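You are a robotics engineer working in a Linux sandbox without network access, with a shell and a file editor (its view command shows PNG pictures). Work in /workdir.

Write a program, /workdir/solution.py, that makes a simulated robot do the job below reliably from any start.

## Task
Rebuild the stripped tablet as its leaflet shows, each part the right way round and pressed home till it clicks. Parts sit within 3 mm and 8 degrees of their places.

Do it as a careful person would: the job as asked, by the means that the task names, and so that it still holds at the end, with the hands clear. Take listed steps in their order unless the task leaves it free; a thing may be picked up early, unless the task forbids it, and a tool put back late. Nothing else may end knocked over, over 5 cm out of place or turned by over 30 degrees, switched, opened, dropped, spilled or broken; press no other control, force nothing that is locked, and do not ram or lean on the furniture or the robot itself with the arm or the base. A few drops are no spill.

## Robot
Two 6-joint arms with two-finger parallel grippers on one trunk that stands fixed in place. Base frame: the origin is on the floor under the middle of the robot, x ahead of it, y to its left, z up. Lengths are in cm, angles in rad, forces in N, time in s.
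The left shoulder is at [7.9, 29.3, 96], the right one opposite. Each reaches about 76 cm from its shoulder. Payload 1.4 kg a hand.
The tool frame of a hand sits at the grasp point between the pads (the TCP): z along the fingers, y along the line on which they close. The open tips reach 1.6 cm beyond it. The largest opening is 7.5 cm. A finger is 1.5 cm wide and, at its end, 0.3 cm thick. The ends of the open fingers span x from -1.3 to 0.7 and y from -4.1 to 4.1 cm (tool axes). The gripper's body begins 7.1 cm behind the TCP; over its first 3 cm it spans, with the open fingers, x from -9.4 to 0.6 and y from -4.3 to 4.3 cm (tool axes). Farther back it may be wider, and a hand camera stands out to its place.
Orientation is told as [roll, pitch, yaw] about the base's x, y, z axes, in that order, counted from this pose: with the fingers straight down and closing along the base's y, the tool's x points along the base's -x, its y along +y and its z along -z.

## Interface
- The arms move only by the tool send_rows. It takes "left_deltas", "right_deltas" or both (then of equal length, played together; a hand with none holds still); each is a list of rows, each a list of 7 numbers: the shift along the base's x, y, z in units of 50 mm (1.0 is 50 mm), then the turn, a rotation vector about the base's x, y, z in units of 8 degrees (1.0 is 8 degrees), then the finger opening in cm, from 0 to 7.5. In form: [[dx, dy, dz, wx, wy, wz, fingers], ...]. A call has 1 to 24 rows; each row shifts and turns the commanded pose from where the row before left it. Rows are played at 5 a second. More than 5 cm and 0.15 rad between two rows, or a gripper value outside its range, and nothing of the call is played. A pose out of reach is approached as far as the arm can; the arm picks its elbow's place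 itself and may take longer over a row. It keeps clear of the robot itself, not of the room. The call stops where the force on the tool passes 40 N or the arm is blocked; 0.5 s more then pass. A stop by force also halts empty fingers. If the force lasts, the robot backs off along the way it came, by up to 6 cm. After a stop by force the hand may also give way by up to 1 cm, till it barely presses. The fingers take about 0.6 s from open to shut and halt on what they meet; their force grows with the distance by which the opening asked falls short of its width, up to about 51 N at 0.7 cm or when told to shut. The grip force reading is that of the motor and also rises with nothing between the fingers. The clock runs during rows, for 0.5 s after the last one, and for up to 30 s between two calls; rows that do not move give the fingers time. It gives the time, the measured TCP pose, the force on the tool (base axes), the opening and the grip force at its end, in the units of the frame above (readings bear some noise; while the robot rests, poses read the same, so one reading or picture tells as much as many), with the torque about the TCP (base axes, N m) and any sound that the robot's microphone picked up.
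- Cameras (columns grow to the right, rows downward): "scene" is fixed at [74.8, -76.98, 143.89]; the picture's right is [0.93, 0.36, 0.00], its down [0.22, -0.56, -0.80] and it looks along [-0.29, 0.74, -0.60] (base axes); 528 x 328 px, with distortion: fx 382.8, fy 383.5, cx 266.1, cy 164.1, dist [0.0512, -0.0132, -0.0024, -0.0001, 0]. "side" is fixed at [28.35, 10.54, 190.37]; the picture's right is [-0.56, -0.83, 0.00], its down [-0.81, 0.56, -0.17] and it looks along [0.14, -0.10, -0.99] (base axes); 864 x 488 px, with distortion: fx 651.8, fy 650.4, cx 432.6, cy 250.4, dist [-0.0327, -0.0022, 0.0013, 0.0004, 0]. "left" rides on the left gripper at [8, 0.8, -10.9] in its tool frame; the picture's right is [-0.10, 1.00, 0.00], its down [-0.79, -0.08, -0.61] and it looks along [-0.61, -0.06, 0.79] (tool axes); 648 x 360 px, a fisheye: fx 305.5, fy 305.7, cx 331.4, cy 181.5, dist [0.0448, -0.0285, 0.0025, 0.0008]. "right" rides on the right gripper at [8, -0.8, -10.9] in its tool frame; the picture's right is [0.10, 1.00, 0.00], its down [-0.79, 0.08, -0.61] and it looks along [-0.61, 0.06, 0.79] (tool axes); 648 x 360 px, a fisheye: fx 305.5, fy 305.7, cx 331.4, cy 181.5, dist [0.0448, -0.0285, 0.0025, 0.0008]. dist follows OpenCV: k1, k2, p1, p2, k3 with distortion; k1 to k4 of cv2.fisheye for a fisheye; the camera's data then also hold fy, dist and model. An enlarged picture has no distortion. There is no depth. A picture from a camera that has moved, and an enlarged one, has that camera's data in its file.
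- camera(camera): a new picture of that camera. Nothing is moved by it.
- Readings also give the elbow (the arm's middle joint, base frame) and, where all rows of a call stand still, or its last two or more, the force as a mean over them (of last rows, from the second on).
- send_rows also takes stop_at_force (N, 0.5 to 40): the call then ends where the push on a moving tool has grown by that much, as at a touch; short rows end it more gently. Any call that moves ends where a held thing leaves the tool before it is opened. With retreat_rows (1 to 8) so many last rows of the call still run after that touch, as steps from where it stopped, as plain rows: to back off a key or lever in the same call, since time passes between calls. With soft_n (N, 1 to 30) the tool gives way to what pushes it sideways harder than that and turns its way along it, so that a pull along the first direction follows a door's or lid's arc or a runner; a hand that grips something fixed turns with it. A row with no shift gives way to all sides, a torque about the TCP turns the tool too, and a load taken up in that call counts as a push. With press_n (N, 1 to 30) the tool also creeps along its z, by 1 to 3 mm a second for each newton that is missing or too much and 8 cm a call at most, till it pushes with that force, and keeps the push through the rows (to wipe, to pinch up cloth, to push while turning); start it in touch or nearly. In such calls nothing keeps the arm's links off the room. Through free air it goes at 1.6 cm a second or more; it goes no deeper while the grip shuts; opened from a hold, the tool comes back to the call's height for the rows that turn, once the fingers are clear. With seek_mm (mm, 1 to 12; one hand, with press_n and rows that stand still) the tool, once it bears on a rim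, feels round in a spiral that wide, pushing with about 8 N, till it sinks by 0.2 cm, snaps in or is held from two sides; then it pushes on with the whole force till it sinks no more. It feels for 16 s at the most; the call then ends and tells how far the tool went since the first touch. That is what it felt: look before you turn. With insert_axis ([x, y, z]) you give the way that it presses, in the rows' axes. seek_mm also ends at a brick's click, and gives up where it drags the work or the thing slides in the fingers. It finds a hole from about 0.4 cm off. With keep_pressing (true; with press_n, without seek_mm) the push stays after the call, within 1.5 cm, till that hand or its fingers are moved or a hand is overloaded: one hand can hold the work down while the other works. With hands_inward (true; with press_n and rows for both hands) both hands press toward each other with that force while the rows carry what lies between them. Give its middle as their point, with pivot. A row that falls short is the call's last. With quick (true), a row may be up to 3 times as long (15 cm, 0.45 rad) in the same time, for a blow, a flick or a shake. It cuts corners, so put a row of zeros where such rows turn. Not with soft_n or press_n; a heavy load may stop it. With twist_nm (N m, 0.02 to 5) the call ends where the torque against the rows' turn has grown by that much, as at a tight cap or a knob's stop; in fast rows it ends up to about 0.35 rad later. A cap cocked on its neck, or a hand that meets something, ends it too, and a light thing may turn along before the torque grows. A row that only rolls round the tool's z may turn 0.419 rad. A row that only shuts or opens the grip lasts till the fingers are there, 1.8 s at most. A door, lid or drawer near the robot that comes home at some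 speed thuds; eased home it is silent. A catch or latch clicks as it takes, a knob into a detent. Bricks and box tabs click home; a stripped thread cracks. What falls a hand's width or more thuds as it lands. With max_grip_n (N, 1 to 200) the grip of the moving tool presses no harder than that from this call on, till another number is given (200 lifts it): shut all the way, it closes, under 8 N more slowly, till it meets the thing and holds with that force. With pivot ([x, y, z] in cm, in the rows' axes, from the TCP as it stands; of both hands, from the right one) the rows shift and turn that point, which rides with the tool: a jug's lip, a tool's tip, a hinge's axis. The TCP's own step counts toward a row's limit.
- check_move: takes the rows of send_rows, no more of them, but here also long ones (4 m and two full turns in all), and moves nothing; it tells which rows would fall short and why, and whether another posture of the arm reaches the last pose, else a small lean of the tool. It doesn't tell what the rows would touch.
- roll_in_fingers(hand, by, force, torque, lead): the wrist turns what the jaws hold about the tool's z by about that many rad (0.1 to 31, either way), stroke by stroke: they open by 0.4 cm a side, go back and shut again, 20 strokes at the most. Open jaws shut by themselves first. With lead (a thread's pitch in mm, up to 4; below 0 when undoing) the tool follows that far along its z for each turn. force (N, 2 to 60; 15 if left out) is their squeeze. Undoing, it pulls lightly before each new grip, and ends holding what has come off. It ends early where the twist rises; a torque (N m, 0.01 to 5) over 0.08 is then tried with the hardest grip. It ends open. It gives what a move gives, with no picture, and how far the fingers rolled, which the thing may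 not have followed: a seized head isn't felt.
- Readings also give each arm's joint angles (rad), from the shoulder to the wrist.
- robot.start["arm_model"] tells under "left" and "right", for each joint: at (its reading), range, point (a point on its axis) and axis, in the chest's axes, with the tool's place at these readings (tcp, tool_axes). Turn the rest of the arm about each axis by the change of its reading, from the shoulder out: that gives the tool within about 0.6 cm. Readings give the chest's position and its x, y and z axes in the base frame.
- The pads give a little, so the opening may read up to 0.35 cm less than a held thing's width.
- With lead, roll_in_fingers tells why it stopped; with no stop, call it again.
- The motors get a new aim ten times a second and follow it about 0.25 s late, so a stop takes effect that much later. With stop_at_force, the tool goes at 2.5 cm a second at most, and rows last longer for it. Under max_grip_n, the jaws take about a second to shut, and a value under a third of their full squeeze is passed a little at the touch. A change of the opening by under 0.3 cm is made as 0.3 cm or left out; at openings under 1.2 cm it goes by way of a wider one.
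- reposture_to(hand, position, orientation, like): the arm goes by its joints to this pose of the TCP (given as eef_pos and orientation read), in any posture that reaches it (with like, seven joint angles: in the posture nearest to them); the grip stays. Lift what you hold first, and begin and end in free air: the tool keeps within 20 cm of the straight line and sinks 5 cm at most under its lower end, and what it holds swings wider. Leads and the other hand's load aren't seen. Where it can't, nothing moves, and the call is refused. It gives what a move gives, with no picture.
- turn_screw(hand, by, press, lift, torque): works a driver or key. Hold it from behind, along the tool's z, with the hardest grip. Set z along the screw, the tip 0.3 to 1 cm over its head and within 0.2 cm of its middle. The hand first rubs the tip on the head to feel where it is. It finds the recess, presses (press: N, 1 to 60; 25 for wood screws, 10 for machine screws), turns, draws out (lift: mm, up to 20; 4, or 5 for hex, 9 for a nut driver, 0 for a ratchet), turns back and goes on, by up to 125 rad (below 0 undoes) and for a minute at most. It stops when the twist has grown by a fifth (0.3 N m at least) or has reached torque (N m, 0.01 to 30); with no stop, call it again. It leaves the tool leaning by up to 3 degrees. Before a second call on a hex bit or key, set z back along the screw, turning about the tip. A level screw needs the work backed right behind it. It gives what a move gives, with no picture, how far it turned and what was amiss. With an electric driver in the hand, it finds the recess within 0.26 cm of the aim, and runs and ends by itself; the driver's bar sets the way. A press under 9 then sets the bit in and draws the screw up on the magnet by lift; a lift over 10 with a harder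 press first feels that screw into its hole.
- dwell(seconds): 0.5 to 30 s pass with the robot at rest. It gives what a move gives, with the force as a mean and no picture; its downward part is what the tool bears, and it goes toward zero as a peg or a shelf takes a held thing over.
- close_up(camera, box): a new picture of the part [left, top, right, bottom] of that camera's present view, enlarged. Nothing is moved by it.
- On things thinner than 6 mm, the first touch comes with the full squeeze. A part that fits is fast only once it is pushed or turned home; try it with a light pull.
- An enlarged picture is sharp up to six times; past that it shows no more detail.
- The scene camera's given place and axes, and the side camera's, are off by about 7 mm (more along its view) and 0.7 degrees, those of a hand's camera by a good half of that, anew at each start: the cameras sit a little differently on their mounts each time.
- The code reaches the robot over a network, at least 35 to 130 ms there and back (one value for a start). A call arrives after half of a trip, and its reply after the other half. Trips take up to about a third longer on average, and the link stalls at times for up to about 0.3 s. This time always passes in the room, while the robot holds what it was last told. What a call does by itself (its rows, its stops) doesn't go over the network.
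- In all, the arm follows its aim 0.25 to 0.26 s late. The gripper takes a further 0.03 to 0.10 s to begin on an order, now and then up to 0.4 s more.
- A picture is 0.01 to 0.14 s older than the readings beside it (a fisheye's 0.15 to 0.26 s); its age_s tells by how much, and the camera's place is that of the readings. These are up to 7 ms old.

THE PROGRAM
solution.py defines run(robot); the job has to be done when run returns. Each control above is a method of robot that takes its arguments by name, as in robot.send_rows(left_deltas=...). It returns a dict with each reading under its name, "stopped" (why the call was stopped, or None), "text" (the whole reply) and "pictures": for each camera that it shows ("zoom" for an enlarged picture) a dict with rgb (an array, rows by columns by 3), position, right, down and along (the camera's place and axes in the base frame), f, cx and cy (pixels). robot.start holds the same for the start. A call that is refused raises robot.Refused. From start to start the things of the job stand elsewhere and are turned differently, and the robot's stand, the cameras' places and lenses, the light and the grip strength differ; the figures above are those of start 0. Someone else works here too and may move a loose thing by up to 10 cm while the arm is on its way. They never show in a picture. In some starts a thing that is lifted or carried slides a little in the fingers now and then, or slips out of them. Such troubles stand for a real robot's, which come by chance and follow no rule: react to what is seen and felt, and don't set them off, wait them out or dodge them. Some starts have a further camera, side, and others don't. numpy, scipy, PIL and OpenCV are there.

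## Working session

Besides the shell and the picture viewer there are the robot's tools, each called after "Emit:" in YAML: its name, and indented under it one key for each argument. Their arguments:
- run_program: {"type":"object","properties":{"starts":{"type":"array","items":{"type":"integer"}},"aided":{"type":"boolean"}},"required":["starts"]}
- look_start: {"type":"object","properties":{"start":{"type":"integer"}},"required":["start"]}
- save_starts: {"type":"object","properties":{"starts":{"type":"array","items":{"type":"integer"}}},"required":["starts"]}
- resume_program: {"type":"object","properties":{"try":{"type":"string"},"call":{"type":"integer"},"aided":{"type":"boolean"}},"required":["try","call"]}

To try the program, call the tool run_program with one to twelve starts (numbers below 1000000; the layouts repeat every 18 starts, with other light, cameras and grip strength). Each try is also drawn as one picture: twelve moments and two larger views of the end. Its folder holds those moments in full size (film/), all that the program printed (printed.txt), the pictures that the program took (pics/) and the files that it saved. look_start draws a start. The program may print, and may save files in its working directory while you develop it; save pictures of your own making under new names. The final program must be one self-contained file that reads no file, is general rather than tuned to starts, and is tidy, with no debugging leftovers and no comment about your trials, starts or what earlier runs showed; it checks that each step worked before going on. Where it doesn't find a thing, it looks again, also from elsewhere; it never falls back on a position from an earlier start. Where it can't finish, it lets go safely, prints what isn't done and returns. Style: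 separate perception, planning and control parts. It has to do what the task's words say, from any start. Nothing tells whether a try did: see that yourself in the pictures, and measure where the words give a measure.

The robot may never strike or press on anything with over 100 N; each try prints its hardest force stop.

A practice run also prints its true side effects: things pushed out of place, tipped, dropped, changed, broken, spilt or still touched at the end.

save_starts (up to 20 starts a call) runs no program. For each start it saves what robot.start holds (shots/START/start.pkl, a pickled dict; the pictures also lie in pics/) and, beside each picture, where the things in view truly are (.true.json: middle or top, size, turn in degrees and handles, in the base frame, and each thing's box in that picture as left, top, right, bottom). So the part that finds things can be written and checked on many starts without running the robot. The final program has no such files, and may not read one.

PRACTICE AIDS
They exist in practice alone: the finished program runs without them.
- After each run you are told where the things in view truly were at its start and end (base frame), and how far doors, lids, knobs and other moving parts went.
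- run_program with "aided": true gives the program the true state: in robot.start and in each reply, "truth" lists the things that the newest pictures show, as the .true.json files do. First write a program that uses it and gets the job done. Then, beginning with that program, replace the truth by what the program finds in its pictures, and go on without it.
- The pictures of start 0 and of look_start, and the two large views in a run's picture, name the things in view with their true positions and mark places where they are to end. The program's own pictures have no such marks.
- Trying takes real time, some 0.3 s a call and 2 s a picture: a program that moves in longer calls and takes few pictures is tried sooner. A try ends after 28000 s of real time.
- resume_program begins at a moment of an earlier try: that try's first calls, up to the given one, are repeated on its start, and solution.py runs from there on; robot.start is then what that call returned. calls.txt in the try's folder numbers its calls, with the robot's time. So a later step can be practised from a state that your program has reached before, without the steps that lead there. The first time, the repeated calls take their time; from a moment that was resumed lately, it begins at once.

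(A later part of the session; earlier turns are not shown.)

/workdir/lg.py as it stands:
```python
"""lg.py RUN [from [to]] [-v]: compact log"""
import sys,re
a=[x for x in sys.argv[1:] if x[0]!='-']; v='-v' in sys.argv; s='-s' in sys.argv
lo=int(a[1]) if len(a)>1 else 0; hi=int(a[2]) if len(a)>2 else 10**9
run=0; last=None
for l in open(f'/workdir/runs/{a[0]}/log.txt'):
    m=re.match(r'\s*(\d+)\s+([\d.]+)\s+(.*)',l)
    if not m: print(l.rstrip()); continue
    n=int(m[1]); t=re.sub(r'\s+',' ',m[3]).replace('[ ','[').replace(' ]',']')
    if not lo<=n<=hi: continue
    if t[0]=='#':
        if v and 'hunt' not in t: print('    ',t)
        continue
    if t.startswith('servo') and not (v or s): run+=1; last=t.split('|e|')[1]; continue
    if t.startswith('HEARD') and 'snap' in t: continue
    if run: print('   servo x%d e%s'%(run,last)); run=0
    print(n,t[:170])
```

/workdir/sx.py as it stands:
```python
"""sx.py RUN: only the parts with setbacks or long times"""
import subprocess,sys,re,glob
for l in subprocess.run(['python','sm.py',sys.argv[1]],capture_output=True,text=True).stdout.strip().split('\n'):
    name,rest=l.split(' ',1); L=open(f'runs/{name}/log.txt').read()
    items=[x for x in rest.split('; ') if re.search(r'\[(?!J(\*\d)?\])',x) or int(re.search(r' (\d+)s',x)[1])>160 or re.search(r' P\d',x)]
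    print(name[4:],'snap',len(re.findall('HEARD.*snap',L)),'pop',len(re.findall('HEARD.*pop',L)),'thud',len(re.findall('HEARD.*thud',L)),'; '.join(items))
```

Emit:
run_program:
  starts: [164,182,171,156,157,158,159,160,161,162,163,165]
  aided: true

```text
start 164: the program ran to its end; ended at 2148 s after 1618 calls; force stops 0; side effects: none; picture: runs/050_start164/film.png
truly, at the start (base frame, cm): tablet main board middle [58.3, -27.3, 75.6], turned -102.0 degrees; tablet socket board middle [56.3, -36.9, 75.7], turned -102.0 degrees; large shield can middle [52.7, -22.6, 75.5], turned -102.0 degrees; small shield can middle [51.6, -27.7, 75.5], turned -102.0 degrees; copper heat sink middle [50.3, -34.3, 75.5], turned -102.0 degrees; tablet ribbon middle [65.5, -43.6, 75.6], turned -102.0 degrees; rear camera middle [48.1, 37.8, 75.8], turned -107.0 degrees; selfie camera middle [46.9, 33.8, 75.7], turned -107.0 degrees; modem middle [48.9, -41.0, 75.6], turned -102.0 degrees; headphone socket middle [45.7, 29.6, 75.7], turned -107.0 degrees; vibration motor middle [55.2, -42.7, 75.6], turned -102.0 degrees; antenna middle [44.2, 24.6, 75.7], turned -107.0 degrees; antenna middle [50.1, 24.5, 75.7], turned -107.0 degrees; tablet speaker middle [53.1, 34.4, 75.8], turned -107.0 degrees; tablet speaker middle [51.7, 29.6, 75.8], turned -107.0 degrees; tablet battery middle [44.4, -16.7, 74.5], turned -90.0 degrees
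truly, at the end (base frame, cm): tablet main board middle [62.4, -1.6, 74.7], turned -85.0 degrees; tablet socket board middle [50.5, -2.5, 74.8], turned -85.0 degrees; large shield can middle [62.9, -0.1, 75.0], turned -85.0 degrees; small shield can middle [63.2, -3.3, 75.0], turned -85.0 degrees; copper heat sink middle [63.0, -1.5, 75.3], turned -85.0 degrees; tablet ribbon middle [55.9, -2.1, 75.0], turned -86.0 degrees; rear camera middle [61.9, 7.6, 74.9], turned -86.0 degrees; selfie camera middle [62.7, 4.9, 74.8], turned -88.0 degrees; modem middle [57.7, 7.5, 74.8], turned -85.0 degrees; headphone socket middle [58.1, -12.5, 74.9], turned -85.0 degrees; vibration motor middle [56.7, -10.4, 74.8], turned -86.0 degrees; antenna middle [61.4, -11.3, 74.8], turned -84.0 degrees; antenna middle [64.2, -8.8, 74.8], turned -86.0 degrees; tablet speaker middle [52.8, -11.5, 74.9], turned -85.0 degrees; tablet speaker middle [51.3, 6.8, 74.9], turned -86.0 degrees; tablet battery middle [56.2, -6.1, 74.9], turned -85.0 degrees
Done: every part has clicked home.
calls 1618 pics 503 clock 2148 real 2966 cpu 400

start 182: the program ran to its end; ended at 4186 s after 3285 calls; force stops 0; side effects: none; picture: runs/050_start182/film.png
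truly, at the start (base frame, cm): tablet main board middle [58.3, -27.3, 75.6], turned -102.0 degrees; tablet socket board middle [56.3, -36.9, 75.7], turned -102.0 degrees; large shield can middle [52.7, -22.6, 75.5], turned -102.0 degrees; small shield can middle [51.6, -27.7, 75.5], turned -102.0 degrees; copper heat sink middle [50.3, -34.3, 75.5], turned -102.0 degrees; tablet ribbon middle [65.5, -43.6, 75.6], turned -102.0 degrees; rear camera middle [48.1, 37.8, 75.8], turned -107.0 degrees; selfie camera middle [46.9, 33.8, 75.7], turned -107.0 degrees; modem middle [48.9, -41.0, 75.6], turned -102.0 degrees; headphone socket middle [45.7, 29.6, 75.7], turned -107.0 degrees; vibration motor middle [55.2, -42.7, 75.6], turned -102.0 degrees; antenna middle [44.2, 24.6, 75.7], turned -107.0 degrees; antenna middle [50.1, 24.5, 75.7], turned -107.0 degrees; tablet speaker middle [53.1, 34.4, 75.8], turned -107.0 degrees; tablet speaker middle [51.7, 29.6, 75.8], turned -107.0 degrees; tablet battery middle [44.4, -16.7, 74.5], turned -90.0 degrees
truly, at the end (base frame, cm): tablet main board middle [59.4, -7.6, 74.7], turned -93.0 degrees; tablet socket board middle [47.4, -7.0, 74.8], turned -93.0 degrees; large shield can middle [60.1, -6.2, 75.0], turned -93.0 degrees; small shield can middle [59.9, -9.4, 75.0], turned -94.0 degrees; copper heat sink middle [60.0, -7.6, 75.3], turned -93.0 degrees; tablet ribbon middle [52.9, -7.3, 75.0], turned -94.0 degrees; rear camera middle [60.1, 1.6, 74.9], turned -93.0 degrees; selfie camera middle [60.5, -1.3, 74.8], turned -93.0 degrees; modem middle [55.9, 2.0, 74.8], turned -93.0 degrees; headphone socket middle [53.7, -17.9, 74.9], turned -93.0 degrees; vibration motor middle [52.6, -15.7, 74.8], turned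 -91.0 degrees; antenna middle [57.1, -17.1, 74.8], turned -92.0 degrees; antenna middle [60.2, -15.1, 74.8], turned -92.0 degrees; tablet speaker middle [48.6, -16.3, 74.9], turned -93.0 degrees; tablet speaker middle [49.5, 2.1, 74.9], turned -93.0 degrees; tablet battery middle [52.6, -11.3, 74.9], turned -93.0 degrees
Not done (the hand has met something): cover.
calls 3285 pics 999 clock 4186 real 5708 cpu 857

start 171: the program ran to its end; ended at 1962 s after 1319 calls; force stops 0; side effects: none; picture: runs/050_start171/film.png
truly, at the start (base frame, cm): tablet main board middle [38.3, -20.9, 75.6], turned -95.0 degrees; tablet socket board middle [37.5, -30.7, 75.7], turned -95.0 degrees; large shield can middle [32.1, -16.9, 75.5], turned -95.0 degrees; small shield can middle [31.7, -22.1, 75.5], turned -95.0 degrees; copper heat sink middle [31.1, -28.8, 75.5], turned -95.0 degrees; tablet ribbon middle [47.4, -36.2, 75.6], turned -95.0 degrees; rear camera middle [32.3, 45.0, 75.8], turned -125.0 degrees; selfie camera middle [29.8, 41.5, 75.7], turned -125.0 degrees; modem middle [30.5, -35.7, 75.6], turned -95.0 degrees; headphone socket middle [27.3, 37.9, 75.7], turned -125.0 degrees; vibration motor middle [37.0, -36.5, 75.6], turned -95.0 degrees; antenna middle [24.4, 33.7, 75.7], turned -125.0 degrees; antenna middle [30.0, 31.7, 75.7], turned -125.0 degrees; tablet speaker middle [35.9, 40.2, 75.8], turned -125.0 degrees; tablet speaker middle [33.1, 36.1, 75.8], turned -125.0 degrees; tablet battery middle [27.7, 1.4, 74.9], turned -106.0 degrees
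truly, at the end (base frame, cm): tablet main board middle [44.1, 2.7, 74.7], turned -90.0 degrees; tablet socket board middle [32.1, 2.7, 74.8], turned -91.0 degrees; large shield can middle [44.7, 4.0, 75.0], turned -90.0 degrees; small shield can middle [44.7, 0.8, 75.0], turned -91.0 degrees; copper heat sink middle [44.7, 2.6, 75.3], turned -90.0 degrees; tablet ribbon middle [37.6, 2.7, 75.0], turned -90.0 degrees; rear camera middle [44.4, 11.8, 74.9], turned -91.0 degrees; selfie camera middle [45.0, 9.0, 74.8], turned -90.0 degrees; modem middle [40.2, 12.1, 74.8], turned -91.0 degrees; headphone socket middle [38.8, -7.9, 74.9], turned -90.0 degrees; vibration motor middle [37.7, -5.7, 74.8], turned -91.0 degrees; antenna middle [42.3, -6.9, 74.8], turned -91.0 degrees; antenna middle [45.3, -4.8, 74.8], turned -91.0 degrees; tablet speaker middle [33.7, -6.5, 74.9], turned -90.0 degrees; tablet speaker middle [33.8, 11.9, 74.9], turned -90.0 degrees; tablet battery middle [37.6, 6.7, 74.9], turned -90.0 degrees
Done: every part has clicked home.
calls 1319 pics 407 clock 1962 real 2741 cpu 453

start 156: the program ran to its end; ended at 2062 s after 1386 calls; force stops 0; side effects: none; picture: runs/050_start156/film.png
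truly, at the start (base frame, cm): tablet main board middle [43.5, -16.3, 75.6], turned -65.0 degrees; tablet socket board middle [47.6, -25.2, 75.7], turned -65.0 degrees; large shield can middle [36.1, -16.0, 75.5], turned -65.0 degrees; small shield can middle [38.3, -20.7, 75.5], turned -65.0 degrees; copper heat sink middle [41.2, -26.7, 75.5], turned -65.0 degrees; tablet ribbon middle [59.0, -25.0, 75.6], turned -65.0 degrees; rear camera middle [34.8, 52.6, 75.8], turned -91.0 degrees; selfie camera middle [34.8, 48.4, 75.7], turned -91.0 degrees; modem middle [44.1, -33.0, 75.6], turned -65.0 degrees; headphone socket middle [34.7, 44.0, 75.7], turned -91.0 degrees; vibration motor middle [50.1, -30.5, 75.6], turned -65.0 degrees; antenna middle [34.6, 38.8, 75.7], turned -91.0 degrees; antenna middle [40.4, 40.2, 75.7], turned -91.0 degrees; tablet speaker middle [40.5, 50.6, 75.8], turned -91.0 degrees; tablet speaker middle [40.5, 45.6, 75.8], turned -91.0 degrees; tablet battery middle [38.3, 7.8, 74.9], turned 20.0 degrees
truly, at the end (base frame, cm): tablet main board middle [54.2, 13.0, 74.7], turned -90.0 degrees; tablet socket board middle [42.2, 13.0, 74.8], turned -90.0 degrees; large shield can middle [54.8, 14.4, 75.0], turned -90.0 degrees; small shield can middle [54.8, 11.2, 75.0], turned -90.0 degrees; copper heat sink middle [54.8, 13.0, 75.3], turned -90.0 degrees; tablet ribbon middle [47.7, 13.0, 75.0], turned -91.0 degrees; rear camera middle [54.4, 22.2, 74.9], turned -91.0 degrees; selfie camera middle [55.0, 19.4, 74.8], turned -91.0 degrees; modem middle [50.2, 22.4, 74.8], turned -90.0 degrees; headphone socket middle [49.0, 2.4, 74.9], turned -91.0 degrees; vibration motor middle [47.8, 4.6, 74.8], turned -94.0 degrees; antenna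 middle [52.4, 3.4, 74.8], turned -90.0 degrees; antenna middle [55.4, 5.6, 74.8], turned -91.0 degrees; tablet speaker middle [43.8, 3.8, 74.9], turned -90.0 degrees; tablet speaker middle [43.8, 22.2, 74.9], turned -90.0 degrees; tablet battery middle [47.6, 17.0, 74.9], turned -90.0 degrees
Done: every part has clicked home.
calls 1386 pics 430 clock 2062 real 2902 cpu 520

start 157: the program ran to its end; ended at 2605 s after 2044 calls; force stops 0; side effects: none; picture: runs/050_start157/film.png
truly, at the start (base frame, cm): tablet main board middle [46.2, -27.2, 75.6], turned -60.0 degrees; tablet socket board middle [51.2, -35.7, 75.7], turned -60.0 degrees; large shield can middle [38.9, -27.6, 75.5], turned -60.0 degrees; small shield can middle [41.5, -32.0, 75.5], turned -60.0 degrees; copper heat sink middle [44.9, -37.8, 75.5], turned -60.0 degrees; tablet ribbon middle [62.5, -34.5, 75.6], turned -60.0 degrees; rear camera middle [43.6, 39.4, 75.8], turned -99.0 degrees; selfie camera middle [42.9, 35.2, 75.7], turned -99.0 degrees; modem middle [48.4, -43.8, 75.6], turned -60.0 degrees; headphone socket middle [42.2, 30.9, 75.7], turned -99.0 degrees; vibration motor middle [54.2, -40.7, 75.6], turned -60.0 degrees; antenna middle [41.4, 25.8, 75.7], turned -99.0 degrees; antenna middle [47.3, 26.4, 75.7], turned -99.0 degrees; tablet speaker middle [48.9, 36.7, 75.8], turned -99.0 degrees; tablet speaker middle [48.1, 31.8, 75.8], turned -99.0 degrees; tablet battery middle [45.1, 2.6, 75.0], turned 54.0 degrees
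truly, at the end (base frame, cm): tablet main board middle [57.3, 3.4, 74.7], turned -91.0 degrees; tablet socket board middle [45.3, 3.7, 74.8], turned -91.0 degrees; large shield can middle [57.9, 4.8, 75.0], turned -91.0 degrees; small shield can middle [57.9, 1.6, 75.0], turned -91.0 degrees; copper heat sink middle [57.9, 3.4, 75.3], turned -91.0 degrees; tablet ribbon middle [50.8, 3.6, 75.0], turned -92.0 degrees; rear camera middle [57.7, 12.6, 74.9], turned -91.0 degrees; selfie camera middle [58.3, 9.8, 74.8], turned -91.0 degrees; modem middle [53.5, 12.9, 74.8], turned -91.0 degrees; headphone socket middle [51.9, -7.1, 74.9], turned -92.0 degrees; vibration motor middle [50.7, -4.8, 74.8], turned -91.0 degrees; antenna middle [55.3, -6.1, 74.8], turned -92.0 degrees; antenna middle [58.4, -4.0, 74.8], turned -91.0 degrees; tablet speaker middle [46.7, -5.5, 74.9], turned -91.0 degrees; tablet speaker middle [47.1, 12.9, 74.9], turned -91.0 degrees; tablet battery middle [50.6, -0.4, 74.9], turned -91.0 degrees
Done: every part has clicked home.
calls 2044 pics 604 clock 2605 real 3463 cpu 421

start 158: the program ran to its end; ended at 1413 s after 1067 calls; force stops 0; side effects: none; picture: runs/050_start158/film.png
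truly, at the start (base frame, cm): tablet main board middle [43.7, -5.9, 75.6], turned -84.0 degrees; tablet socket board middle [44.7, -15.6, 75.7], turned -84.0 degrees; large shield can middle [36.9, -3.1, 75.5], turned -84.0 degrees; small shield can middle [37.4, -8.2, 75.5], turned -84.0 degrees; copper heat sink middle [38.1, -14.9, 75.5], turned -84.0 degrees; tablet ribbon middle [55.4, -19.2, 75.6], turned -84.0 degrees; rear camera middle [24.6, 48.5, 75.8], turned -78.0 degrees; selfie camera middle [25.4, 44.3, 75.7], turned -78.0 degrees; modem middle [38.7, -21.8, 75.6], turned -84.0 degrees; headphone socket middle [26.3, 40.0, 75.7], turned -78.0 degrees; vibration motor middle [45.2, -21.4, 75.6], turned -84.0 degrees; antenna middle [27.4, 35.0, 75.7], turned -78.0 degrees; antenna middle [32.7, 37.6, 75.7], turned -78.0 degrees; tablet speaker middle [30.6, 47.8, 75.8], turned -78.0 degrees; tablet speaker middle [31.6, 42.9, 75.8], turned -78.0 degrees; tablet battery middle [57.2, 25.4, 74.5], turned -51.0 degrees
truly, at the end (base frame, cm): tablet main board middle [44.3, 17.5, 74.7], turned -91.0 degrees; tablet socket board middle [32.3, 17.8, 74.8], turned -91.0 degrees; large shield can middle [45.0, 18.9, 75.0], turned -92.0 degrees; small shield can middle [44.9, 15.7, 75.0], turned -91.0 degrees; copper heat sink middle [44.9, 17.5, 75.3], turned -92.0 degrees; tablet ribbon middle [37.8, 17.7, 75.0], turned -91.0 degrees; rear camera middle [44.8, 26.7, 74.9], turned -92.0 degrees; selfie camera middle [45.3, 23.9, 74.8], turned -92.0 degrees; modem middle [40.6, 27.0, 74.8], turned -91.0 degrees; headphone socket middle [38.9, 7.1, 74.9], turned -92.0 degrees; vibration motor middle [37.7, 9.3, 74.8], turned -92.0 degrees; antenna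 middle [42.3, 8.0, 74.8], turned -92.0 degrees; antenna middle [45.4, 10.1, 74.8], turned -92.0 degrees; tablet speaker middle [33.7, 8.6, 74.9], turned -92.0 degrees; tablet speaker middle [34.2, 27.0, 74.9], turned -91.0 degrees; tablet battery middle [37.8, 21.7, 74.9], turned -92.0 degrees
Done: every part has clicked home.
calls 1067 pics 337 clock 1413 real 2174 cpu 263

start 159: the program ran to its end; ended at 1819 s after 1329 calls; force stops 0; side effects: none; picture: runs/050_start159/film.png
truly, at the start (base frame, cm): tablet main board middle [51.3, -5.1, 75.6], turned -85.0 degrees; tablet socket board middle [52.1, -14.9, 75.7], turned -85.0 degrees; large shield can middle [44.6, -2.2, 75.5], turned -85.0 degrees; small shield can middle [45.0, -7.3, 75.5], turned -85.0 degrees; copper heat sink middle [45.5, -14.0, 75.5], turned -85.0 degrees; tablet ribbon middle [62.8, -18.7, 75.6], turned -85.0 degrees; rear camera middle [38.4, 54.4, 75.8], turned -95.0 degrees; selfie camera middle [38.1, 50.1, 75.7], turned -95.0 degrees; modem middle [46.0, -20.9, 75.6], turned -85.0 degrees; headphone socket middle [37.7, 45.8, 75.7], turned -95.0 degrees; vibration motor middle [52.5, -20.7, 75.6], turned -85.0 degrees; antenna middle [37.2, 40.6, 75.7], turned -95.0 degrees; antenna middle [43.1, 41.6, 75.7], turned -95.0 degrees; tablet speaker middle [44.0, 52.0, 75.8], turned -95.0 degrees; tablet speaker middle [43.6, 47.0, 75.8], turned -95.0 degrees; tablet battery middle [64.1, -6.8, 75.7], turned 144.0 degrees
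truly, at the end (base frame, cm): tablet main board middle [59.0, 17.9, 74.7], turned -90.0 degrees; tablet socket board middle [47.0, 17.9, 74.8], turned -90.0 degrees; large shield can middle [59.6, 19.3, 75.0], turned -90.0 degrees; small shield can middle [59.6, 16.1, 75.0], turned -90.0 degrees; copper heat sink middle [59.6, 17.9, 75.3], turned -90.0 degrees; tablet ribbon middle [52.4, 17.9, 75.0], turned -90.0 degrees; rear camera middle [59.2, 27.1, 74.9], turned -90.0 degrees; selfie camera middle [59.8, 24.3, 74.8], turned -90.0 degrees; modem middle [55.0, 27.3, 74.8], turned -89.0 degrees; headphone socket middle [53.8, 7.3, 74.9], turned -90.0 degrees; vibration motor middle [52.6, 9.5, 74.8], turned -90.0 degrees; antenna middle [57.2, 8.3, 74.8], turned -91.0 degrees; antenna middle [60.2, 10.5, 74.8], turned -90.0 degrees; tablet speaker middle [48.6, 8.7, 74.9], turned -90.0 degrees; tablet speaker middle [48.6, 27.1, 74.9], turned -90.0 degrees; tablet battery middle [52.4, 13.9, 74.9], turned -90.0 degrees
Done: every part has clicked home.
calls 1329 pics 399 clock 1818 real 2446 cpu 285

start 160: the program ran to its end; ended at 1593 s after 1153 calls; force stops 0; side effects: none; picture: runs/050_start160/film.png
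truly, at the start (base frame, cm): tablet main board middle [41.1, -8.9, 75.6], turned -104.0 degrees; tablet socket board middle [38.7, -18.4, 75.7], turned -104.0 degrees; large shield can middle [35.6, -4.0, 75.5], turned -104.0 degrees; small shield can middle [34.3, -9.0, 75.5], turned -104.0 degrees; copper heat sink middle [32.7, -15.5, 75.5], turned -104.0 degrees; tablet ribbon middle [47.7, -25.3, 75.6], turned -104.0 degrees; rear camera middle [24.3, 42.6, 75.8], turned -86.0 degrees; selfie camera middle [24.5, 38.3, 75.7], turned -86.0 degrees; modem middle [31.1, -22.2, 75.6], turned -104.0 degrees; headphone socket middle [24.8, 34.0, 75.7], turned -86.0 degrees; vibration motor middle [37.4, -24.1, 75.6], turned -104.0 degrees; antenna middle [25.1, 28.8, 75.7], turned -86.0 degrees; antenna middle [30.7, 30.7, 75.7], turned -86.0 degrees; tablet speaker middle [30.1, 41.1, 75.8], turned -86.0 degrees; tablet speaker middle [30.4, 36.1, 75.8], turned -86.0 degrees; tablet battery middle [50.4, -13.9, 75.7], turned 55.0 degrees
truly, at the end (base frame, cm): tablet main board middle [44.4, 12.8, 74.7], turned -90.0 degrees; tablet socket board middle [32.4, 12.8, 74.8], turned -90.0 degrees; large shield can middle [45.0, 14.2, 75.0], turned -90.0 degrees; small shield can middle [45.0, 11.0, 75.0], turned -90.0 degrees; copper heat sink middle [45.0, 12.8, 75.3], turned -90.0 degrees; tablet ribbon middle [37.8, 12.8, 75.0], turned -90.0 degrees; rear camera middle [44.5, 22.0, 74.9], turned -90.0 degrees; selfie camera middle [45.1, 19.2, 74.8], turned -89.0 degrees; modem middle [40.3, 22.2, 74.8], turned -89.0 degrees; headphone socket middle [39.2, 2.2, 74.9], turned -89.0 degrees; vibration motor middle [38.0, 4.4, 74.8], turned -89.0 degrees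; antenna middle [42.6, 3.2, 74.8], turned -90.0 degrees; antenna middle [45.6, 5.4, 74.8], turned -90.0 degrees; tablet speaker middle [34.0, 3.6, 74.9], turned -90.0 degrees; tablet speaker middle [33.9, 22.0, 74.9], turned -90.0 degrees; tablet battery middle [37.8, 8.8, 74.9], turned -90.0 degrees
Done: every part has clicked home.
calls 1153 pics 365 clock 1593 real 2290 cpu 256

start 161: the program ran to its end; ended at 1997 s after 1377 calls; force stops 0; side effects: none; picture: runs/050_start161/film.png
truly, at the start (base frame, cm): tablet main board middle [47.5, -29.6, 75.6], turned -89.0 degrees; tablet socket board middle [47.7, -39.3, 75.7], turned -89.0 degrees; large shield can middle [41.0, -26.1, 75.5], turned -89.0 degrees; small shield can middle [41.1, -31.3, 75.5], turned -89.0 degrees; copper heat sink middle [41.2, -38.0, 75.5], turned -89.0 degrees; tablet ribbon middle [58.1, -43.8, 75.6], turned -89.0 degrees; rear camera middle [37.5, 35.6, 75.8], turned -90.0 degrees; selfie camera middle [37.5, 31.3, 75.7], turned -90.0 degrees; modem middle [41.3, -44.9, 75.6], turned -89.0 degrees; headphone socket middle [37.6, 27.0, 75.7], turned -90.0 degrees; vibration motor middle [47.8, -45.1, 75.6], turned -89.0 degrees; antenna middle [37.6, 21.8, 75.7], turned -90.0 degrees; antenna middle [43.3, 23.4, 75.7], turned -90.0 degrees; tablet speaker middle [43.3, 33.8, 75.8], turned -90.0 degrees; tablet speaker middle [43.3, 28.8, 75.8], turned -90.0 degrees; tablet battery middle [47.4, -23.0, 75.4], turned 93.0 degrees
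truly, at the end (base frame, cm): tablet main board middle [57.2, -2.3, 74.7], turned -89.0 degrees; tablet socket board middle [45.2, -2.4, 74.8], turned -90.0 degrees; large shield can middle [57.8, -0.9, 75.0], turned -90.0 degrees; small shield can middle [57.8, -4.1, 75.0], turned -89.0 degrees; copper heat sink middle [57.8, -2.3, 75.3], turned -90.0 degrees; tablet ribbon middle [50.7, -2.3, 75.0], turned -89.0 degrees; rear camera middle [57.3, 6.9, 74.9], turned -90.0 degrees; selfie camera middle [58.0, 4.1, 74.8], turned -90.0 degrees; modem middle [53.1, 7.1, 74.8], turned -89.0 degrees; headphone socket middle [52.1, -12.9, 74.9], turned -89.0 degrees; vibration motor middle [50.9, -10.7, 74.8], turned -89.0 degrees; antenna middle [55.5, -11.9, 74.8], turned -90.0 degrees; antenna middle [58.5, -9.7, 74.8], turned -89.0 degrees; tablet speaker middle [46.9, -11.6, 74.9], turned -90.0 degrees; tablet speaker middle [46.7, 6.8, 74.9], turned -90.0 degrees; tablet battery middle [50.6, 1.7, 74.9], turned -90.0 degrees
Done: every part has clicked home.
calls 1377 pics 422 clock 1997 real 2730 cpu 336

start 162: the program ran to its end; ended at 1776 s after 1413 calls; force stops 0; side effects: none; picture: runs/050_start162/film.png
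truly, at the start (base frame, cm): tablet main board middle [55.5, -11.2, 75.6], turned -104.0 degrees; tablet socket board middle [53.0, -20.7, 75.7], turned -104.0 degrees; large shield can middle [50.0, -6.2, 75.5], turned -104.0 degrees; small shield can middle [48.7, -11.3, 75.5], turned -104.0 degrees; copper heat sink middle [47.1, -17.8, 75.5], turned -104.0 degrees; tablet ribbon middle [61.9, -27.9, 75.6], turned -106.0 degrees; rear camera middle [42.3, 49.1, 75.8], turned -80.0 degrees; selfie camera middle [43.1, 45.0, 75.7], turned -80.0 degrees; modem middle [45.4, -24.4, 75.6], turned -104.0 degrees; headphone socket middle [43.8, 40.7, 75.7], turned -80.0 degrees; vibration motor middle [51.6, -26.3, 75.6], turned -104.0 degrees; antenna middle [44.8, 35.6, 75.7], turned -80.0 degrees; antenna middle [50.2, 38.1, 75.7], turned -80.0 degrees; tablet speaker middle [48.3, 48.3, 75.8], turned -80.0 degrees; tablet speaker middle [49.2, 43.4, 75.8], turned -80.0 degrees; tablet battery middle [63.9, -22.6, 75.7], turned 30.0 degrees
truly, at the end (base frame, cm): tablet main board middle [58.9, 12.8, 74.7], turned -91.0 degrees; tablet socket board middle [46.9, 13.0, 74.8], turned -91.0 degrees; large shield can middle [59.5, 14.2, 75.0], turned -91.0 degrees; small shield can middle [59.4, 11.0, 75.0], turned -91.0 degrees; copper heat sink middle [59.5, 12.8, 75.3], turned -91.0 degrees; tablet ribbon middle [52.3, 12.9, 75.0], turned -91.0 degrees; rear camera middle [59.2, 22.0, 74.9], turned -91.0 degrees; selfie camera middle [59.8, 19.2, 74.8], turned -92.0 degrees; modem middle [55.0, 22.2, 74.8], turned -91.0 degrees; headphone socket middle [53.5, 2.3, 74.9], turned -92.0 degrees; vibration motor middle [52.3, 4.5, 74.8], turned -91.0 degrees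; antenna middle [59.9, 5.4, 74.8], turned -91.0 degrees; antenna middle [56.9, 3.2, 74.8], turned -91.0 degrees; tablet speaker middle [48.3, 3.8, 74.9], turned -91.0 degrees; tablet speaker middle [48.6, 22.2, 74.9], turned -91.0 degrees; tablet battery middle [52.2, 8.9, 74.9], turned -91.0 degrees
Done: every part has clicked home.
calls 1413 pics 439 clock 1776 real 2426 cpu 266

start 163: the program ran to its end; ended at 1555 s after 1163 calls; force stops 0; side effects: none; picture: runs/050_start163/film.png
truly, at the start (base frame, cm): tablet main board middle [35.1, -15.2, 75.6], turned -90.0 degrees; tablet socket board middle [35.1, -25.0, 75.7], turned -90.0 degrees; large shield can middle [28.6, -11.7, 75.5], turned -90.0 degrees; small shield can middle [28.6, -16.9, 75.5], turned -90.0 degrees; copper heat sink middle [28.6, -23.6, 75.5], turned -90.0 degrees; tablet ribbon middle [45.5, -29.6, 75.6], turned -90.0 degrees; rear camera middle [27.3, 49.4, 75.8], turned -94.0 degrees; selfie camera middle [27.0, 45.2, 75.7], turned -94.0 degrees; modem middle [28.6, -30.5, 75.6], turned -90.0 degrees; headphone socket middle [26.7, 40.8, 75.7], turned -94.0 degrees; vibration motor middle [35.1, -30.8, 75.6], turned -90.0 degrees; antenna middle [26.3, 35.7, 75.7], turned -94.0 degrees; antenna middle [32.1, 36.8, 75.7], turned -94.0 degrees; tablet speaker middle [32.9, 47.2, 75.8], turned -94.0 degrees; tablet speaker middle [32.5, 42.2, 75.8], turned -94.0 degrees; tablet battery middle [28.5, 7.6, 74.9], turned -143.0 degrees
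truly, at the end (base frame, cm): tablet main board middle [44.4, 7.9, 74.7], turned -90.0 degrees; tablet socket board middle [32.4, 7.9, 74.8], turned -90.0 degrees; large shield can middle [45.0, 9.3, 75.0], turned -90.0 degrees; small shield can middle [45.0, 6.1, 75.0], turned -90.0 degrees; copper heat sink middle [45.0, 7.9, 75.3], turned -90.0 degrees; tablet ribbon middle [37.8, 7.9, 75.0], turned -90.0 degrees; rear camera middle [44.6, 17.1, 74.9], turned -90.0 degrees; selfie camera middle [45.2, 14.3, 74.8], turned -89.0 degrees; modem middle [40.4, 17.3, 74.8], turned -90.0 degrees; headphone socket middle [39.1, -2.7, 74.9], turned -89.0 degrees; vibration motor middle [37.9, -0.5, 74.8], turned -91.0 degrees; antenna middle [42.5, -1.7, 74.8], turned -90.0 degrees; antenna middle [45.5, 0.5, 74.8], turned -90.0 degrees; tablet speaker middle [33.9, -1.3, 74.9], turned -90.0 degrees; tablet speaker middle [34.0, 17.1, 74.9], turned -90.0 degrees; tablet battery middle [37.8, 3.9, 74.9], turned -90.0 degrees
Done: every part has clicked home.
calls 1163 pics 370 clock 1554 real 2337 cpu 279

start 165: the program ran to its end; ended at 1758 s after 1373 calls; force stops 0; side effects: none; picture: runs/050_start165/film.png
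truly, at the start (base frame, cm): tablet main board middle [41.5, -26.3, 75.6], turned -87.0 degrees; tablet socket board middle [42.1, -36.1, 75.7], turned -87.0 degrees; large shield can middle [34.8, -23.3, 75.5], turned -87.0 degrees; small shield can middle [35.1, -28.5, 75.5], turned -87.0 degrees; copper heat sink middle [35.5, -35.2, 75.5], turned -87.0 degrees; tablet ribbon middle [52.7, -40.2, 75.6], turned -87.0 degrees; rear camera middle [36.6, 33.0, 75.8], turned -91.0 degrees; selfie camera middle [36.5, 28.7, 75.7], turned -91.0 degrees; modem middle [36.0, -42.1, 75.6], turned -87.0 degrees; headphone socket middle [36.4, 24.4, 75.7], turned -91.0 degrees; vibration motor middle [42.5, -42.0, 75.6], turned -87.0 degrees; antenna middle [36.3, 19.2, 75.7], turned -91.0 degrees; antenna middle [42.1, 20.6, 75.7], turned -91.0 degrees; tablet speaker middle [42.3, 31.0, 75.8], turned -91.0 degrees; tablet speaker middle [42.2, 26.0, 75.8], turned -91.0 degrees; tablet battery middle [41.1, -1.8, 75.0], turned 21.0 degrees
truly, at the end (base frame, cm): tablet main board middle [54.1, -2.0, 74.7], turned -90.0 degrees; tablet socket board middle [42.1, -1.9, 74.8], turned -90.0 degrees; large shield can middle [54.7, -0.6, 75.0], turned -90.0 degrees; small shield can middle [54.7, -3.8, 75.0], turned -92.0 degrees; copper heat sink middle [54.7, -2.0, 75.3], turned -91.0 degrees; tablet ribbon middle [47.6, -1.9, 75.0], turned -90.0 degrees; rear camera middle [54.4, 7.2, 74.9], turned -90.0 degrees; selfie camera middle [55.0, 4.4, 74.8], turned -91.0 degrees; modem middle [50.2, 7.4, 74.8], turned -90.0 degrees; headphone socket middle [48.8, -12.6, 74.9], turned -92.0 degrees; vibration motor middle [47.7, -10.3, 74.8], turned -90.0 degrees; antenna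 middle [52.2, -11.6, 74.8], turned -90.0 degrees; antenna middle [55.3, -9.4, 74.8], turned -90.0 degrees; tablet speaker middle [43.7, -11.1, 74.9], turned -90.0 degrees; tablet speaker middle [43.8, 7.3, 74.9], turned -90.0 degrees; tablet battery middle [47.5, -5.9, 74.9], turned -90.0 degrees
Done: every part has clicked home.
calls 1373 pics 444 clock 1758 real 2558 cpu 323
```

```bash
cd /workdir; python sx.py 050 | cut -c1-200; python lg.py 050_start182 | sed -n '/== fit cover/,$p' | grep -v "WAY 0.00" | cut -c1-200 | head -150
```

```text
start156 snap 18 pop 0 thud 0 surv@6 462s [J]; smalcan@369 63s f12 [slid]; mode@581 128s L2 f18 [slid*2]; batt@1190 188s L4 f18 [battery is not where it was]
start157 snap 18 pop 0 thud 0 surv@6 169s; clea@98 132s l4 [J*3,shell or a tray has moved*2]; smalcan@448 93s L2 [hand has met something]; mode@668 120s L2 f24 [slid]; ante@1083 108s L2 [J*3,hand has 
start158 snap 18 pop 0 thud 0 surv@6 173s; batt@943 72s L2 f12 [battery has moved]
start159 snap 18 pop 0 thud 0 sockboar@153 149s L3 f12 [fingers missed socket board]; mode@527 134s L3 f30 [modem has moved]; batt@1120 173s L2 f24
start160 snap 18 pop 0 thud 0 surv@6 177s
start161 snap 18 pop 0 thud 0 surv@6 170s; clea@59 94s [shell or a tray has moved*2]; batt@1004 164s L3 f18 [battery has moved]; cove@1164 320s L2 f24 [shell or a tray has moved*7]
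start162 snap 18 pop 0 thud 0 clea@52 78s [shell or a tray has moved]; batt@1172 189s L2 f18; cove@1301 148s L2 f30 [shell or a tray has moved]
start163 snap 18 pop 0 thud 0 surv@6 162s; clea@58 14s [battery has moved]; selfcame@487 69s L3 [selfie camera can't be taken]; batt@965 109s L3 f18 [battery can't be taken as pl]; cove@1065 128s L2 f
start164 snap 18 pop 0 thud 0 clea@58 106s L3 [J*2,shell or a tray has moved,battery has moved]; clea@121 65s [shell or a tray has moved]; mode@508 69s f12 [slid*2]; ante@815 153s L3 [slid]; spea@1034
start165 snap 19 pop 1 thud 0 clea@58 95s L2 [held thing left tool,battery is not in fingers]; clea@122 106s [J,shell or a tray has moved]; headsock@757 156s L3 [J*3,hand can't be steered to its]; bat
start171 snap 18 pop 0 thud 0 heatsink@337 79s f24 [slid]; mode@437 400s L2 f18 [modem is not where it was,slid]; batt@1030 118s L2 f12 [held thing left tool,battery is not in fingers]; cove@1198 167s
start182 snap 18 pop 0 thud 0 clea@58 124s L2 [J*2,shell or a tray has moved,battery has moved]; clea@141 38s [battery has moved,shell or a tray has moved]; mainboar@163 173s l10 f24 [J*2]; mode@730 1
1642 CHECKPOINT 1642 == fit cover pics 531 real 2955s cpu 387s
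1642 haul 5.1 against inf [-10.5 0. 0.]
1642 slide cover left spot [-10.7 -6.7 0.99] shift [-10.5 0. 0.] pitch 34
   servo x1 e 0.8
1654 went [-10.713 -0.161 -0.257] hand turned [-0.002 0.007 0.001] lag [-0.005 0.018 0.047 0.123 -0.017 0.023]
1658 dragged to [69.537 28.543 74.014] yaw -72 tilt 1
1658 haul 5.7 against 7.6 [-2.298 1.928 0.]
1658 route left cost 7.6 + 0.1 pitch 38 at [-0. -2.17 1.9] w 2.4 open 3.4 4.359999999999999 final tilt 0.00
   servo x4 e 0.6
1678 closed w 2.38 tips at [-0.01 -2.333 1.716]
1689 watch [-0.344 -0.836 5.155 -0.014 0.007 -0.001] 
1691 watch [-0.095 -0.555 0.639 -0.017 0.015 -0.008] 
   servo x1 e 9.7
1694 watch [0.011 -0.432 0.929 -0.009 0.008 -0.008] 
   servo x1 e 9.1
1698 watch [0.027 -0.409 1.01 -0.008 0.007 -0.008] 
   servo x1 e 9.2
1700 watch [0.317 0.158 1.318 0.016 -0.004 -0.004] 
   servo x1 e 2.6
1702 watch [0.311 0.463 1.461 0.029 -0.005 0.001] 
   servo x1 e 1.5
1705 watch [0.11 0.199 0.612 0.016 0.005 0.001] 
   servo x1 e 1.5
1709 watch [0.215 0.325 0.98 0.022 0.001 0.001] 
   servo x1 e 1.6
1711 watch [0.033 -0.043 0.798 0.007 0.008 -0.001] 
   servo x1 e 3.4
1715 watch [0.119 0.087 1.171 0.013 0.004 -0.001] 
   servo x1 e 3.3
1717 watch [0.128 0.093 1.183 0.013 0.003 -0.001] 
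   servo x1 e 3.2
1719 watch [0.312 0.298 1.298 0.021 -0.004 -0.001] 
   servo x1 e 1.1
1722 watch [-0.004 -0.03 0.322 0.007 0.009 -0.001] 
1722 landed [-0.003 -0.029 0.082 0.007 0.009 -0.001] gap -0.09 drop 0.00
1726 watch [-0.001 -0.024 0.265 0.001 0.003 -0.001] 
1726 lies [-0.001 -0.024 0.025 0.001 0.003 -0.001]
   servo x1 e 0.6
1737 pushed 12 lag 8.5 tip [0.078 -0.124 2.951]
1738 pushed 18 lag 12.0 tip [0.034 -0.084 2.939]
1739 pushed 24 lag 15.3 tip [-0.013 -0.116 2.828]
1746 watch [-0.006 -0.363 0.113 -0.001 0.001 -0.] 
1746 DONE cover [-0.006 -0.363 -0.017 -0.001 0.001 -0.] 
1746 route right cost 0.5 + 0.1 pitch 20 at [-0. -0.25 1.9] w 2.4 open 3.4 4.359999999999999 final tilt 0.00
   servo x7 e 0.7
1774 closed w 2.38 tips at [-0.026 -0.011 1.624]
1786 watch [0.857 -1.621 3.364 -0.063 -0.039 -0.001] 
1788 watch [0.45 -1.193 0.149 -0.006 0.001 -0.002] 
   servo x1 e 17.8
1790 watch [0.255 -0.491 0.176 -0.005 -0.001 0.001] 
   servo x1 e 7.2
1796 watch [0.316 -0.573 0.124 -0.002 0.001 0.001] 
   servo x1 e 8.6
1798 watch [0.138 -0.299 0.164 -0.005 -0.001 0.001] 
   servo x1 e 4.0
1803 watch [0.178 -0.341 0.129 -0.002 0.001 0.002] 
   servo x1 e 4.7
1808 watch [0.155 -0.298 0.835 0.005 0.006 0.002] 
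   servo x1 e 8.1
1810 watch [0.288 -0.511 0.157 -0.003 -0. 0.001] 
   servo x1 e 7.7
1812 watch [0.253 -0.461 0.22 -0.008 -0.003 0.001] 
   servo x1 e 7.0
1817 watch [0.303 -0.516 0.413 -0.007 -0.002 0.001] 
   servo x1 e 9.1
1821 watch [0.509 -0.818 0.733 -0.01 -0.004 0.001] 
   servo x1 e 16.1
1823 watch [0.339 -0.578 0.296 -0.012 -0.005 0.] 
   servo x1 e 9.4
1828 watch [0.167 -0.271 1.543 0.004 0.004 0.] 
   servo x1 e 11.5
1830 watch [-0.075 0.093 1.44 0.018 0.014 0.] 
   servo x1 e 5.1
1832 watch [-0.087 0.076 1.431 0.018 0.013 0.001] 
   servo x1 e 5.3
1834 watch [-0.11 -0.178 0.881 0.007 0.009 0.003] 
   servo x1 e 5.6
1834 SETBACK the hand can't be steered to its place
1834 route right cost 0.0 + 0.1 pitch 20 at [-0.025 -0.014 1.628] w 2.5 open 3.5 None final tilt 0.00
1835 SLID [-0.086 0.157 0.006 0.057 0.031 -0.003]
1843 watch [0.935 -1.517 2.801 -0.09 -0.057 0.004] 
1845 SETBACK the cover does not show
   servo x2 e 0.2
1865 pushed 12 lag 8.1 tip [-0.012 -0.022 2.948]
1866 pushed 18 lag 11.6 tip [-0.041 -0.009 2.911]
1867 pushed 24 lag 15.0 tip [-0.024 -0.006 2.947]
1868 STOPPED send_rows stopped in row 5 (left hand): the arm was blocked (hand on something outside); the commanded pose is now the measured one
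1874 watch [-0.231 -0.525 0.425 -0.002 0. -0.001] 
1874 route right cost 0.5 + 0.1 pitch 20 at [-0. -0.25 1.9] w 2.4 open 3.4 4.359999999999999 final tilt 0.00
   servo x4 e 0.8
1891 closed w 2.34 tips at [0.002 -0.001 1.944]
1896 route right cost 0.0 + 2.2 pitch 18 at [0.002 -0.001 1.944] w 2.5 open 3.5 None final tilt 0.00
1903 watch [-0.488 0.045 5.365 -0.028 -0.018 -0.] 
1905 watch [1.161 -1.702 0.396 -0.002 0. 0.013] 
1905 SETBACK out of reach
1905 route right cost 0.0 + 2.4 pitch 18 at [-0. 0.002 1.942] w 2.5 open 3.5 None final tilt 0.00
1906 SLID [-0.114 0.272 -0.046 0.098 0.041 0.014]
1914 watch [1.269 -1.973 3.694 -0.044 -0.027 -0.014] 
1914 SETBACK out of reach
1920 route right cost 0.5 + 0.1 pitch 20 at [-0. -0.25 1.9] w 2.4 open 3.4 4.359999999999999 final tilt 0.00
   servo x7 e 0.6
1944 closed w 2.34 tips at [0.025 -0.176 1.916]
1954 route right cost 0.5 + 0.1 pitch 20 at [-0. -0.25 1.9] w 2.4 open 3.4 4.359999999999999 final tilt 0.00
   servo x3 e 0.8
1966 closed w 2.34 tips at [-0.014 -0.343 1.926]
1977 watch [0.826 -0.98 3.305 -0.081 -0.045 0.006] 
1979 watch [0.198 -0.069 0.607 -0.031 -0.011 -0.006] 
   servo x1 e 6.0
1981 watch [0.207 -0.066 0.264 -0.009 0.003 -0.006] 
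   servo x1 e 3.5
1985 watch [0.258 -0.154 1.591 -0.004 0.006 -0.007] 
   servo x1 e 11.7
1988 watch [0.693 -0.833 0.444 -0.022 -0.004 -0.008] 
   servo x1 e 16.0
1990 watch [0.271 -0.065 0.226 -0.004 0.003 -0.005] 
   servo x1 e 4.0
1995 watch [-0.121 -0.131 0.8 -0.009 0.004 -0.003] 
   servo x1 e 4.8
2001 watch [0.046 -0.424 1.09 -0.017 -0.001 -0.003] 
   servo x1 e 10.5
2003 watch [-0.332 -0.114 0.99 -0.002 0.011 -0.001] 
   servo x1 e 5.6
2005 watch [-0.168 -0.097 0.867 0.002 0.005 0.004] 
   servo x1 e 4.5
2007 watch [-0.105 -0.076 0.822 0.001 0.002 0.002] 
   servo x1 e 3.9
2013 watch [0.288 -0.685 0.834 -0.021 -0.011 0.002] 
   servo x1 e 13.4
2019 watch [0.082 -0.774 0.65 -0.028 -0.011 0.006] 
   servo x1 e 13.0
2025 watch [0.148 -0.776 1.564 -0.023 -0.008 0.006] 
   servo x1 e 17.9
2028 watch [0.367 -1.183 0.518 -0.041 -0.018 0.004] 
   servo x1 e 18.4
2033 watch [0.082 -0.927 0.903 -0.029 -0.004 0.006] 
   servo x1 e 16.2
2033 SETBACK the hand can't be steered to its place
2033 route right cost 0.0 + 0.1 pitch 19 at [-0.014 -0.342 1.924] w 2.5 open 3.5 None final tilt 0.00
2043 watch [0.907 -1.018 4.174 -0.064 -0.04 0.001] 
2045 watch [0.546 -0.445 1.373 -0.028 -0.018 0.001] 
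   servo x1 e 16.0
2047 watch [0.355 -0.217 0.182 -0.009 -0.003 -0.003] 
   servo x1 e 5.3
2050 watch [0.186 0.031 0.948 0.005 0.006 -0.003] 
   servo x1 e 5.6
2052 watch [0.041 0.011 0.934 0.003 0.012 0.003] 
   servo x1 e 4.2
2054 watch [0.172 -0.175 0.771 -0.002 0.008 0.004] 
   servo x1 e 6.3
2058 watch [0.597 -0.822 0.427 -0.021 -0.004 0.003] 
```

```bash
cd /workdir; python lg.py 050_start182 1722 1790 -v | cut -c1-160 | grep -v servo | head -60
```

```text
     #535 sight 0.97 178
     #535 measure cover 0.79 523
     #535 measure cover 0.80 525
1722 watch [-0.004 -0.03 0.322 0.007 0.009 -0.001] 
1722 landed [-0.003 -0.029 0.082 0.007 0.009 -0.001] gap -0.09 drop 0.00
     #536 sight 1.00 182
     #536 measure cover 0.85 559
     #536 measure cover 0.84 559
1726 watch [-0.001 -0.024 0.265 0.001 0.003 -0.001] 
1726 lies [-0.001 -0.024 0.025 0.001 0.003 -0.001]
     #537 sight 0.82 553
1737 pushed 12 lag 8.5 tip [0.078 -0.124 2.951]
1738 pushed 18 lag 12.0 tip [0.034 -0.084 2.939]
1739 pushed 24 lag 15.3 tip [-0.013 -0.116 2.828]
     #538 sight 0.95 167
     #538 measure cover 0.83 614
     #538 measure cover 0.83 613
1746 watch [-0.006 -0.363 0.113 -0.001 0.001 -0.] 
1746 DONE cover [-0.006 -0.363 -0.017 -0.001 0.001 -0.] 
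1746 route right cost 0.5 + 0.1 pitch 20 at [-0. -0.25 1.9] w 2.4 open 3.4 4.359999999999999 final tilt 0.00
     #539 sight 0.00 0
     #539 measure cover 0.95 652
     #540 sight 0.00 0
     #540 measure cover 0.89 539
     #541 sight 0.00 0
     #541 measure cover 0.88 515
     #542 sight 0.00 0
     #542 measure cover 0.89 551
     #543 sight 0.00 0
     #543 measure cover 0.88 545
     #544 sight 0.00 0
     #544 measure cover 0.74 386
     #545 sight 0.00 0
     #545 measure cover 0.68 346
     #545 measure cover 0.68 346
     #546 sight 0.00 0
     #546 measure cover 0.70 361
     #546 measure cover 0.71 364
     #547 sight 0.00 0
     #547 measure cover 0.81 347
1774 closed w 2.38 tips at [-0.026 -0.011 1.624]
     #548 sight 0.00 0
     #548 measure cover 0.76 327
     #549 sight 0.04 20
     #549 measure cover 0.66 422
     #549 measure cover 0.66 422
1786 watch [0.857 -1.621 3.364 -0.063 -0.039 -0.001] 
     #550 sight 0.34 140
     #550 measure cover 0.60 406
     #550 measure cover 0.61 409
1788 watch [0.45 -1.193 0.149 -0.006 0.001 -0.002] 
     #551 sight 0.70 84
     #551 measure cover 0.64 494
     #551 measure cover 0.64 494
1790 watch [0.255 -0.491 0.176 -0.005 -0.001 0.001] 
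```

```bash
cd /workdir; cat show.py | head -50; python show.py 050_start182 F 536 538; python lg.py 050_start182 | sed -n '/== fit cover/,$p' | grep "HEARD\|SETBACK" | cut -c1-150 | head -50; grep HEARD runs/050_start182/log.txt | tail -4; grep -h "DONE cover" runs/0[345]*/log.txt | awk '{print}' | sed 's/.*DONE cover//' | python -c "
import sys,numpy as np
A=np.array([[float(x) for x in l.split(']')[0].replace('[','').split()] for l in sys.stdin])
m=np.maximum(abs(A[:,0])+8*abs(A[:,5]),abs(A[:,1])+12*abs(A[:,5]))
print(len(A)); print(np.sort(m)[::-1][:25].round(2)); print(A[np.argsort(-m)[:10]])"
```

```text
from vt import *
import sys
def loadtr(run,n):
    fh=open(f'{run}/tr/{n:04d}.pkl','rb'); d=pickle.load(fh); fits=[]
    while True:
        try: fits.append(pickle.load(fh))
        except EOFError: break
    T=d['told']; p=Picture(dict(rgb=cv2.imdecode(d['jpg'],1),f=d['f'][0],fy=d['f'][1],cx=d['c'][0],cy=d['c'][1],model=d['lens'],dist=d['dist'],position=T[:3,3],right=T[:3,0],down=T[:3,1],along=T[:3,2]))
    if d['mount'] is not None: hide_hand(p,d['mount'],d['width'])
    return p,d,fits
B=lambda g:[(MODELS[k],T) for k,T in g]
def draw(run,n,crop=None,up=1,plain=False):
    p,d,fits=loadtr(run,n); im=cv2.resize(p.rgb.astype(np.uint8),None,fx=up,fy=up,interpolation=cv2.INTER_CUBIC)
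    for tag,g,c,s in ([] if plain else fits):
        e=find_edges(p,B(g),B(c),1,4) if g else None
        if e is None: continue
        uv=p.project(e.points); hit=((abs(e.places-(uv*e.normals).sum(1)[:,None])<1.5)&(e.strength>0)).any(1)
        for (u,v),h in zip(((uv+.5)*up-.5).round().astype(int),hit): im[v:v+2-h,u:u+2-h]=((0,255,0) if tag=='sight' else (0,255,255)) if h else (255,0,255)
    if crop: im=im[crop[1]*up:crop[3]*up,crop[0]*up:crop[2]*up].copy()
    cv2.putText(im,f'#{n}',(3,14),0,.5,(255,255,0)); return im
if __name__=='__main__':
    run='runs/'+sys.argv[1]; mode=sys.argv[2]
    crop,up,cols,w={'f':(None,1,3,500),'F':(None,1,3,None),'c':((214,310,454,550),2,4,None),'m':((164,260,504,600),1,5,None)}[mode[0]]
    ims=[draw(run,int(n),crop,up,mode.endswith('p')) for n in sys.argv[3:]]
    mont(ims,min(cols,len(ims)),'v/a.png',w)
1834 SETBACK the hand can't be steered to its place
1845 SETBACK the cover does not show
1905 SETBACK out of reach
1914 SETBACK out of reach
2033 SETBACK the hand can't be steered to its place
2235 SETBACK the hand can't be steered to its place
2294 SETBACK the hand can't be steered to its place
2514 SETBACK the hand can't be steered to its place
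2779 SETBACK the hand can't be steered to its place
2968 SETBACK the hand can't be steered to its place
3172 SETBACK the cover is not where it was
3263 SETBACK the hand can't be steered to its place
3275 SETBACK the hand has met something
1464 1818.5    HEARD heard: snap
1577 1959.2    HEARD heard: snap
1637 2033.4    HEARD heard: snap
1739 2180.2    HEARD heard: snap
111
[0.43 0.36 0.26 0.16 0.12 0.11 0.1  0.1  0.09 0.07 0.07 0.07 0.07 0.06
 0.06 0.06 0.06 0.06 0.05 0.05 0.05 0.05 0.05 0.05 0.05]
[[-0.406 -0.127 -0.11  -0.002  0.002  0.003]
 [-0.006 -0.363 -0.017 -0.001  0.001 -0.   ]
 [-0.108  0.12  -0.171 -0.01  -0.002  0.012]
 [ 0.119  0.117  0.103 -0.004  0.005 -0.004]
 [ 0.017 -0.038  0.035 -0.001  0.002  0.007]
 [ 0.1    0.063 -0.133  0.002 -0.003  0.001]
 [-0.009  0.006  0.011  0.     0.002 -0.008]
 [ 0.036  0.042 -0.043  0.003 -0.002 -0.005]
 [-0.019 -0.003  0.02  -0.     0.005  0.007]
 [ 0.031  0.026 -0.044 -0.001 -0.002  0.004]]
```

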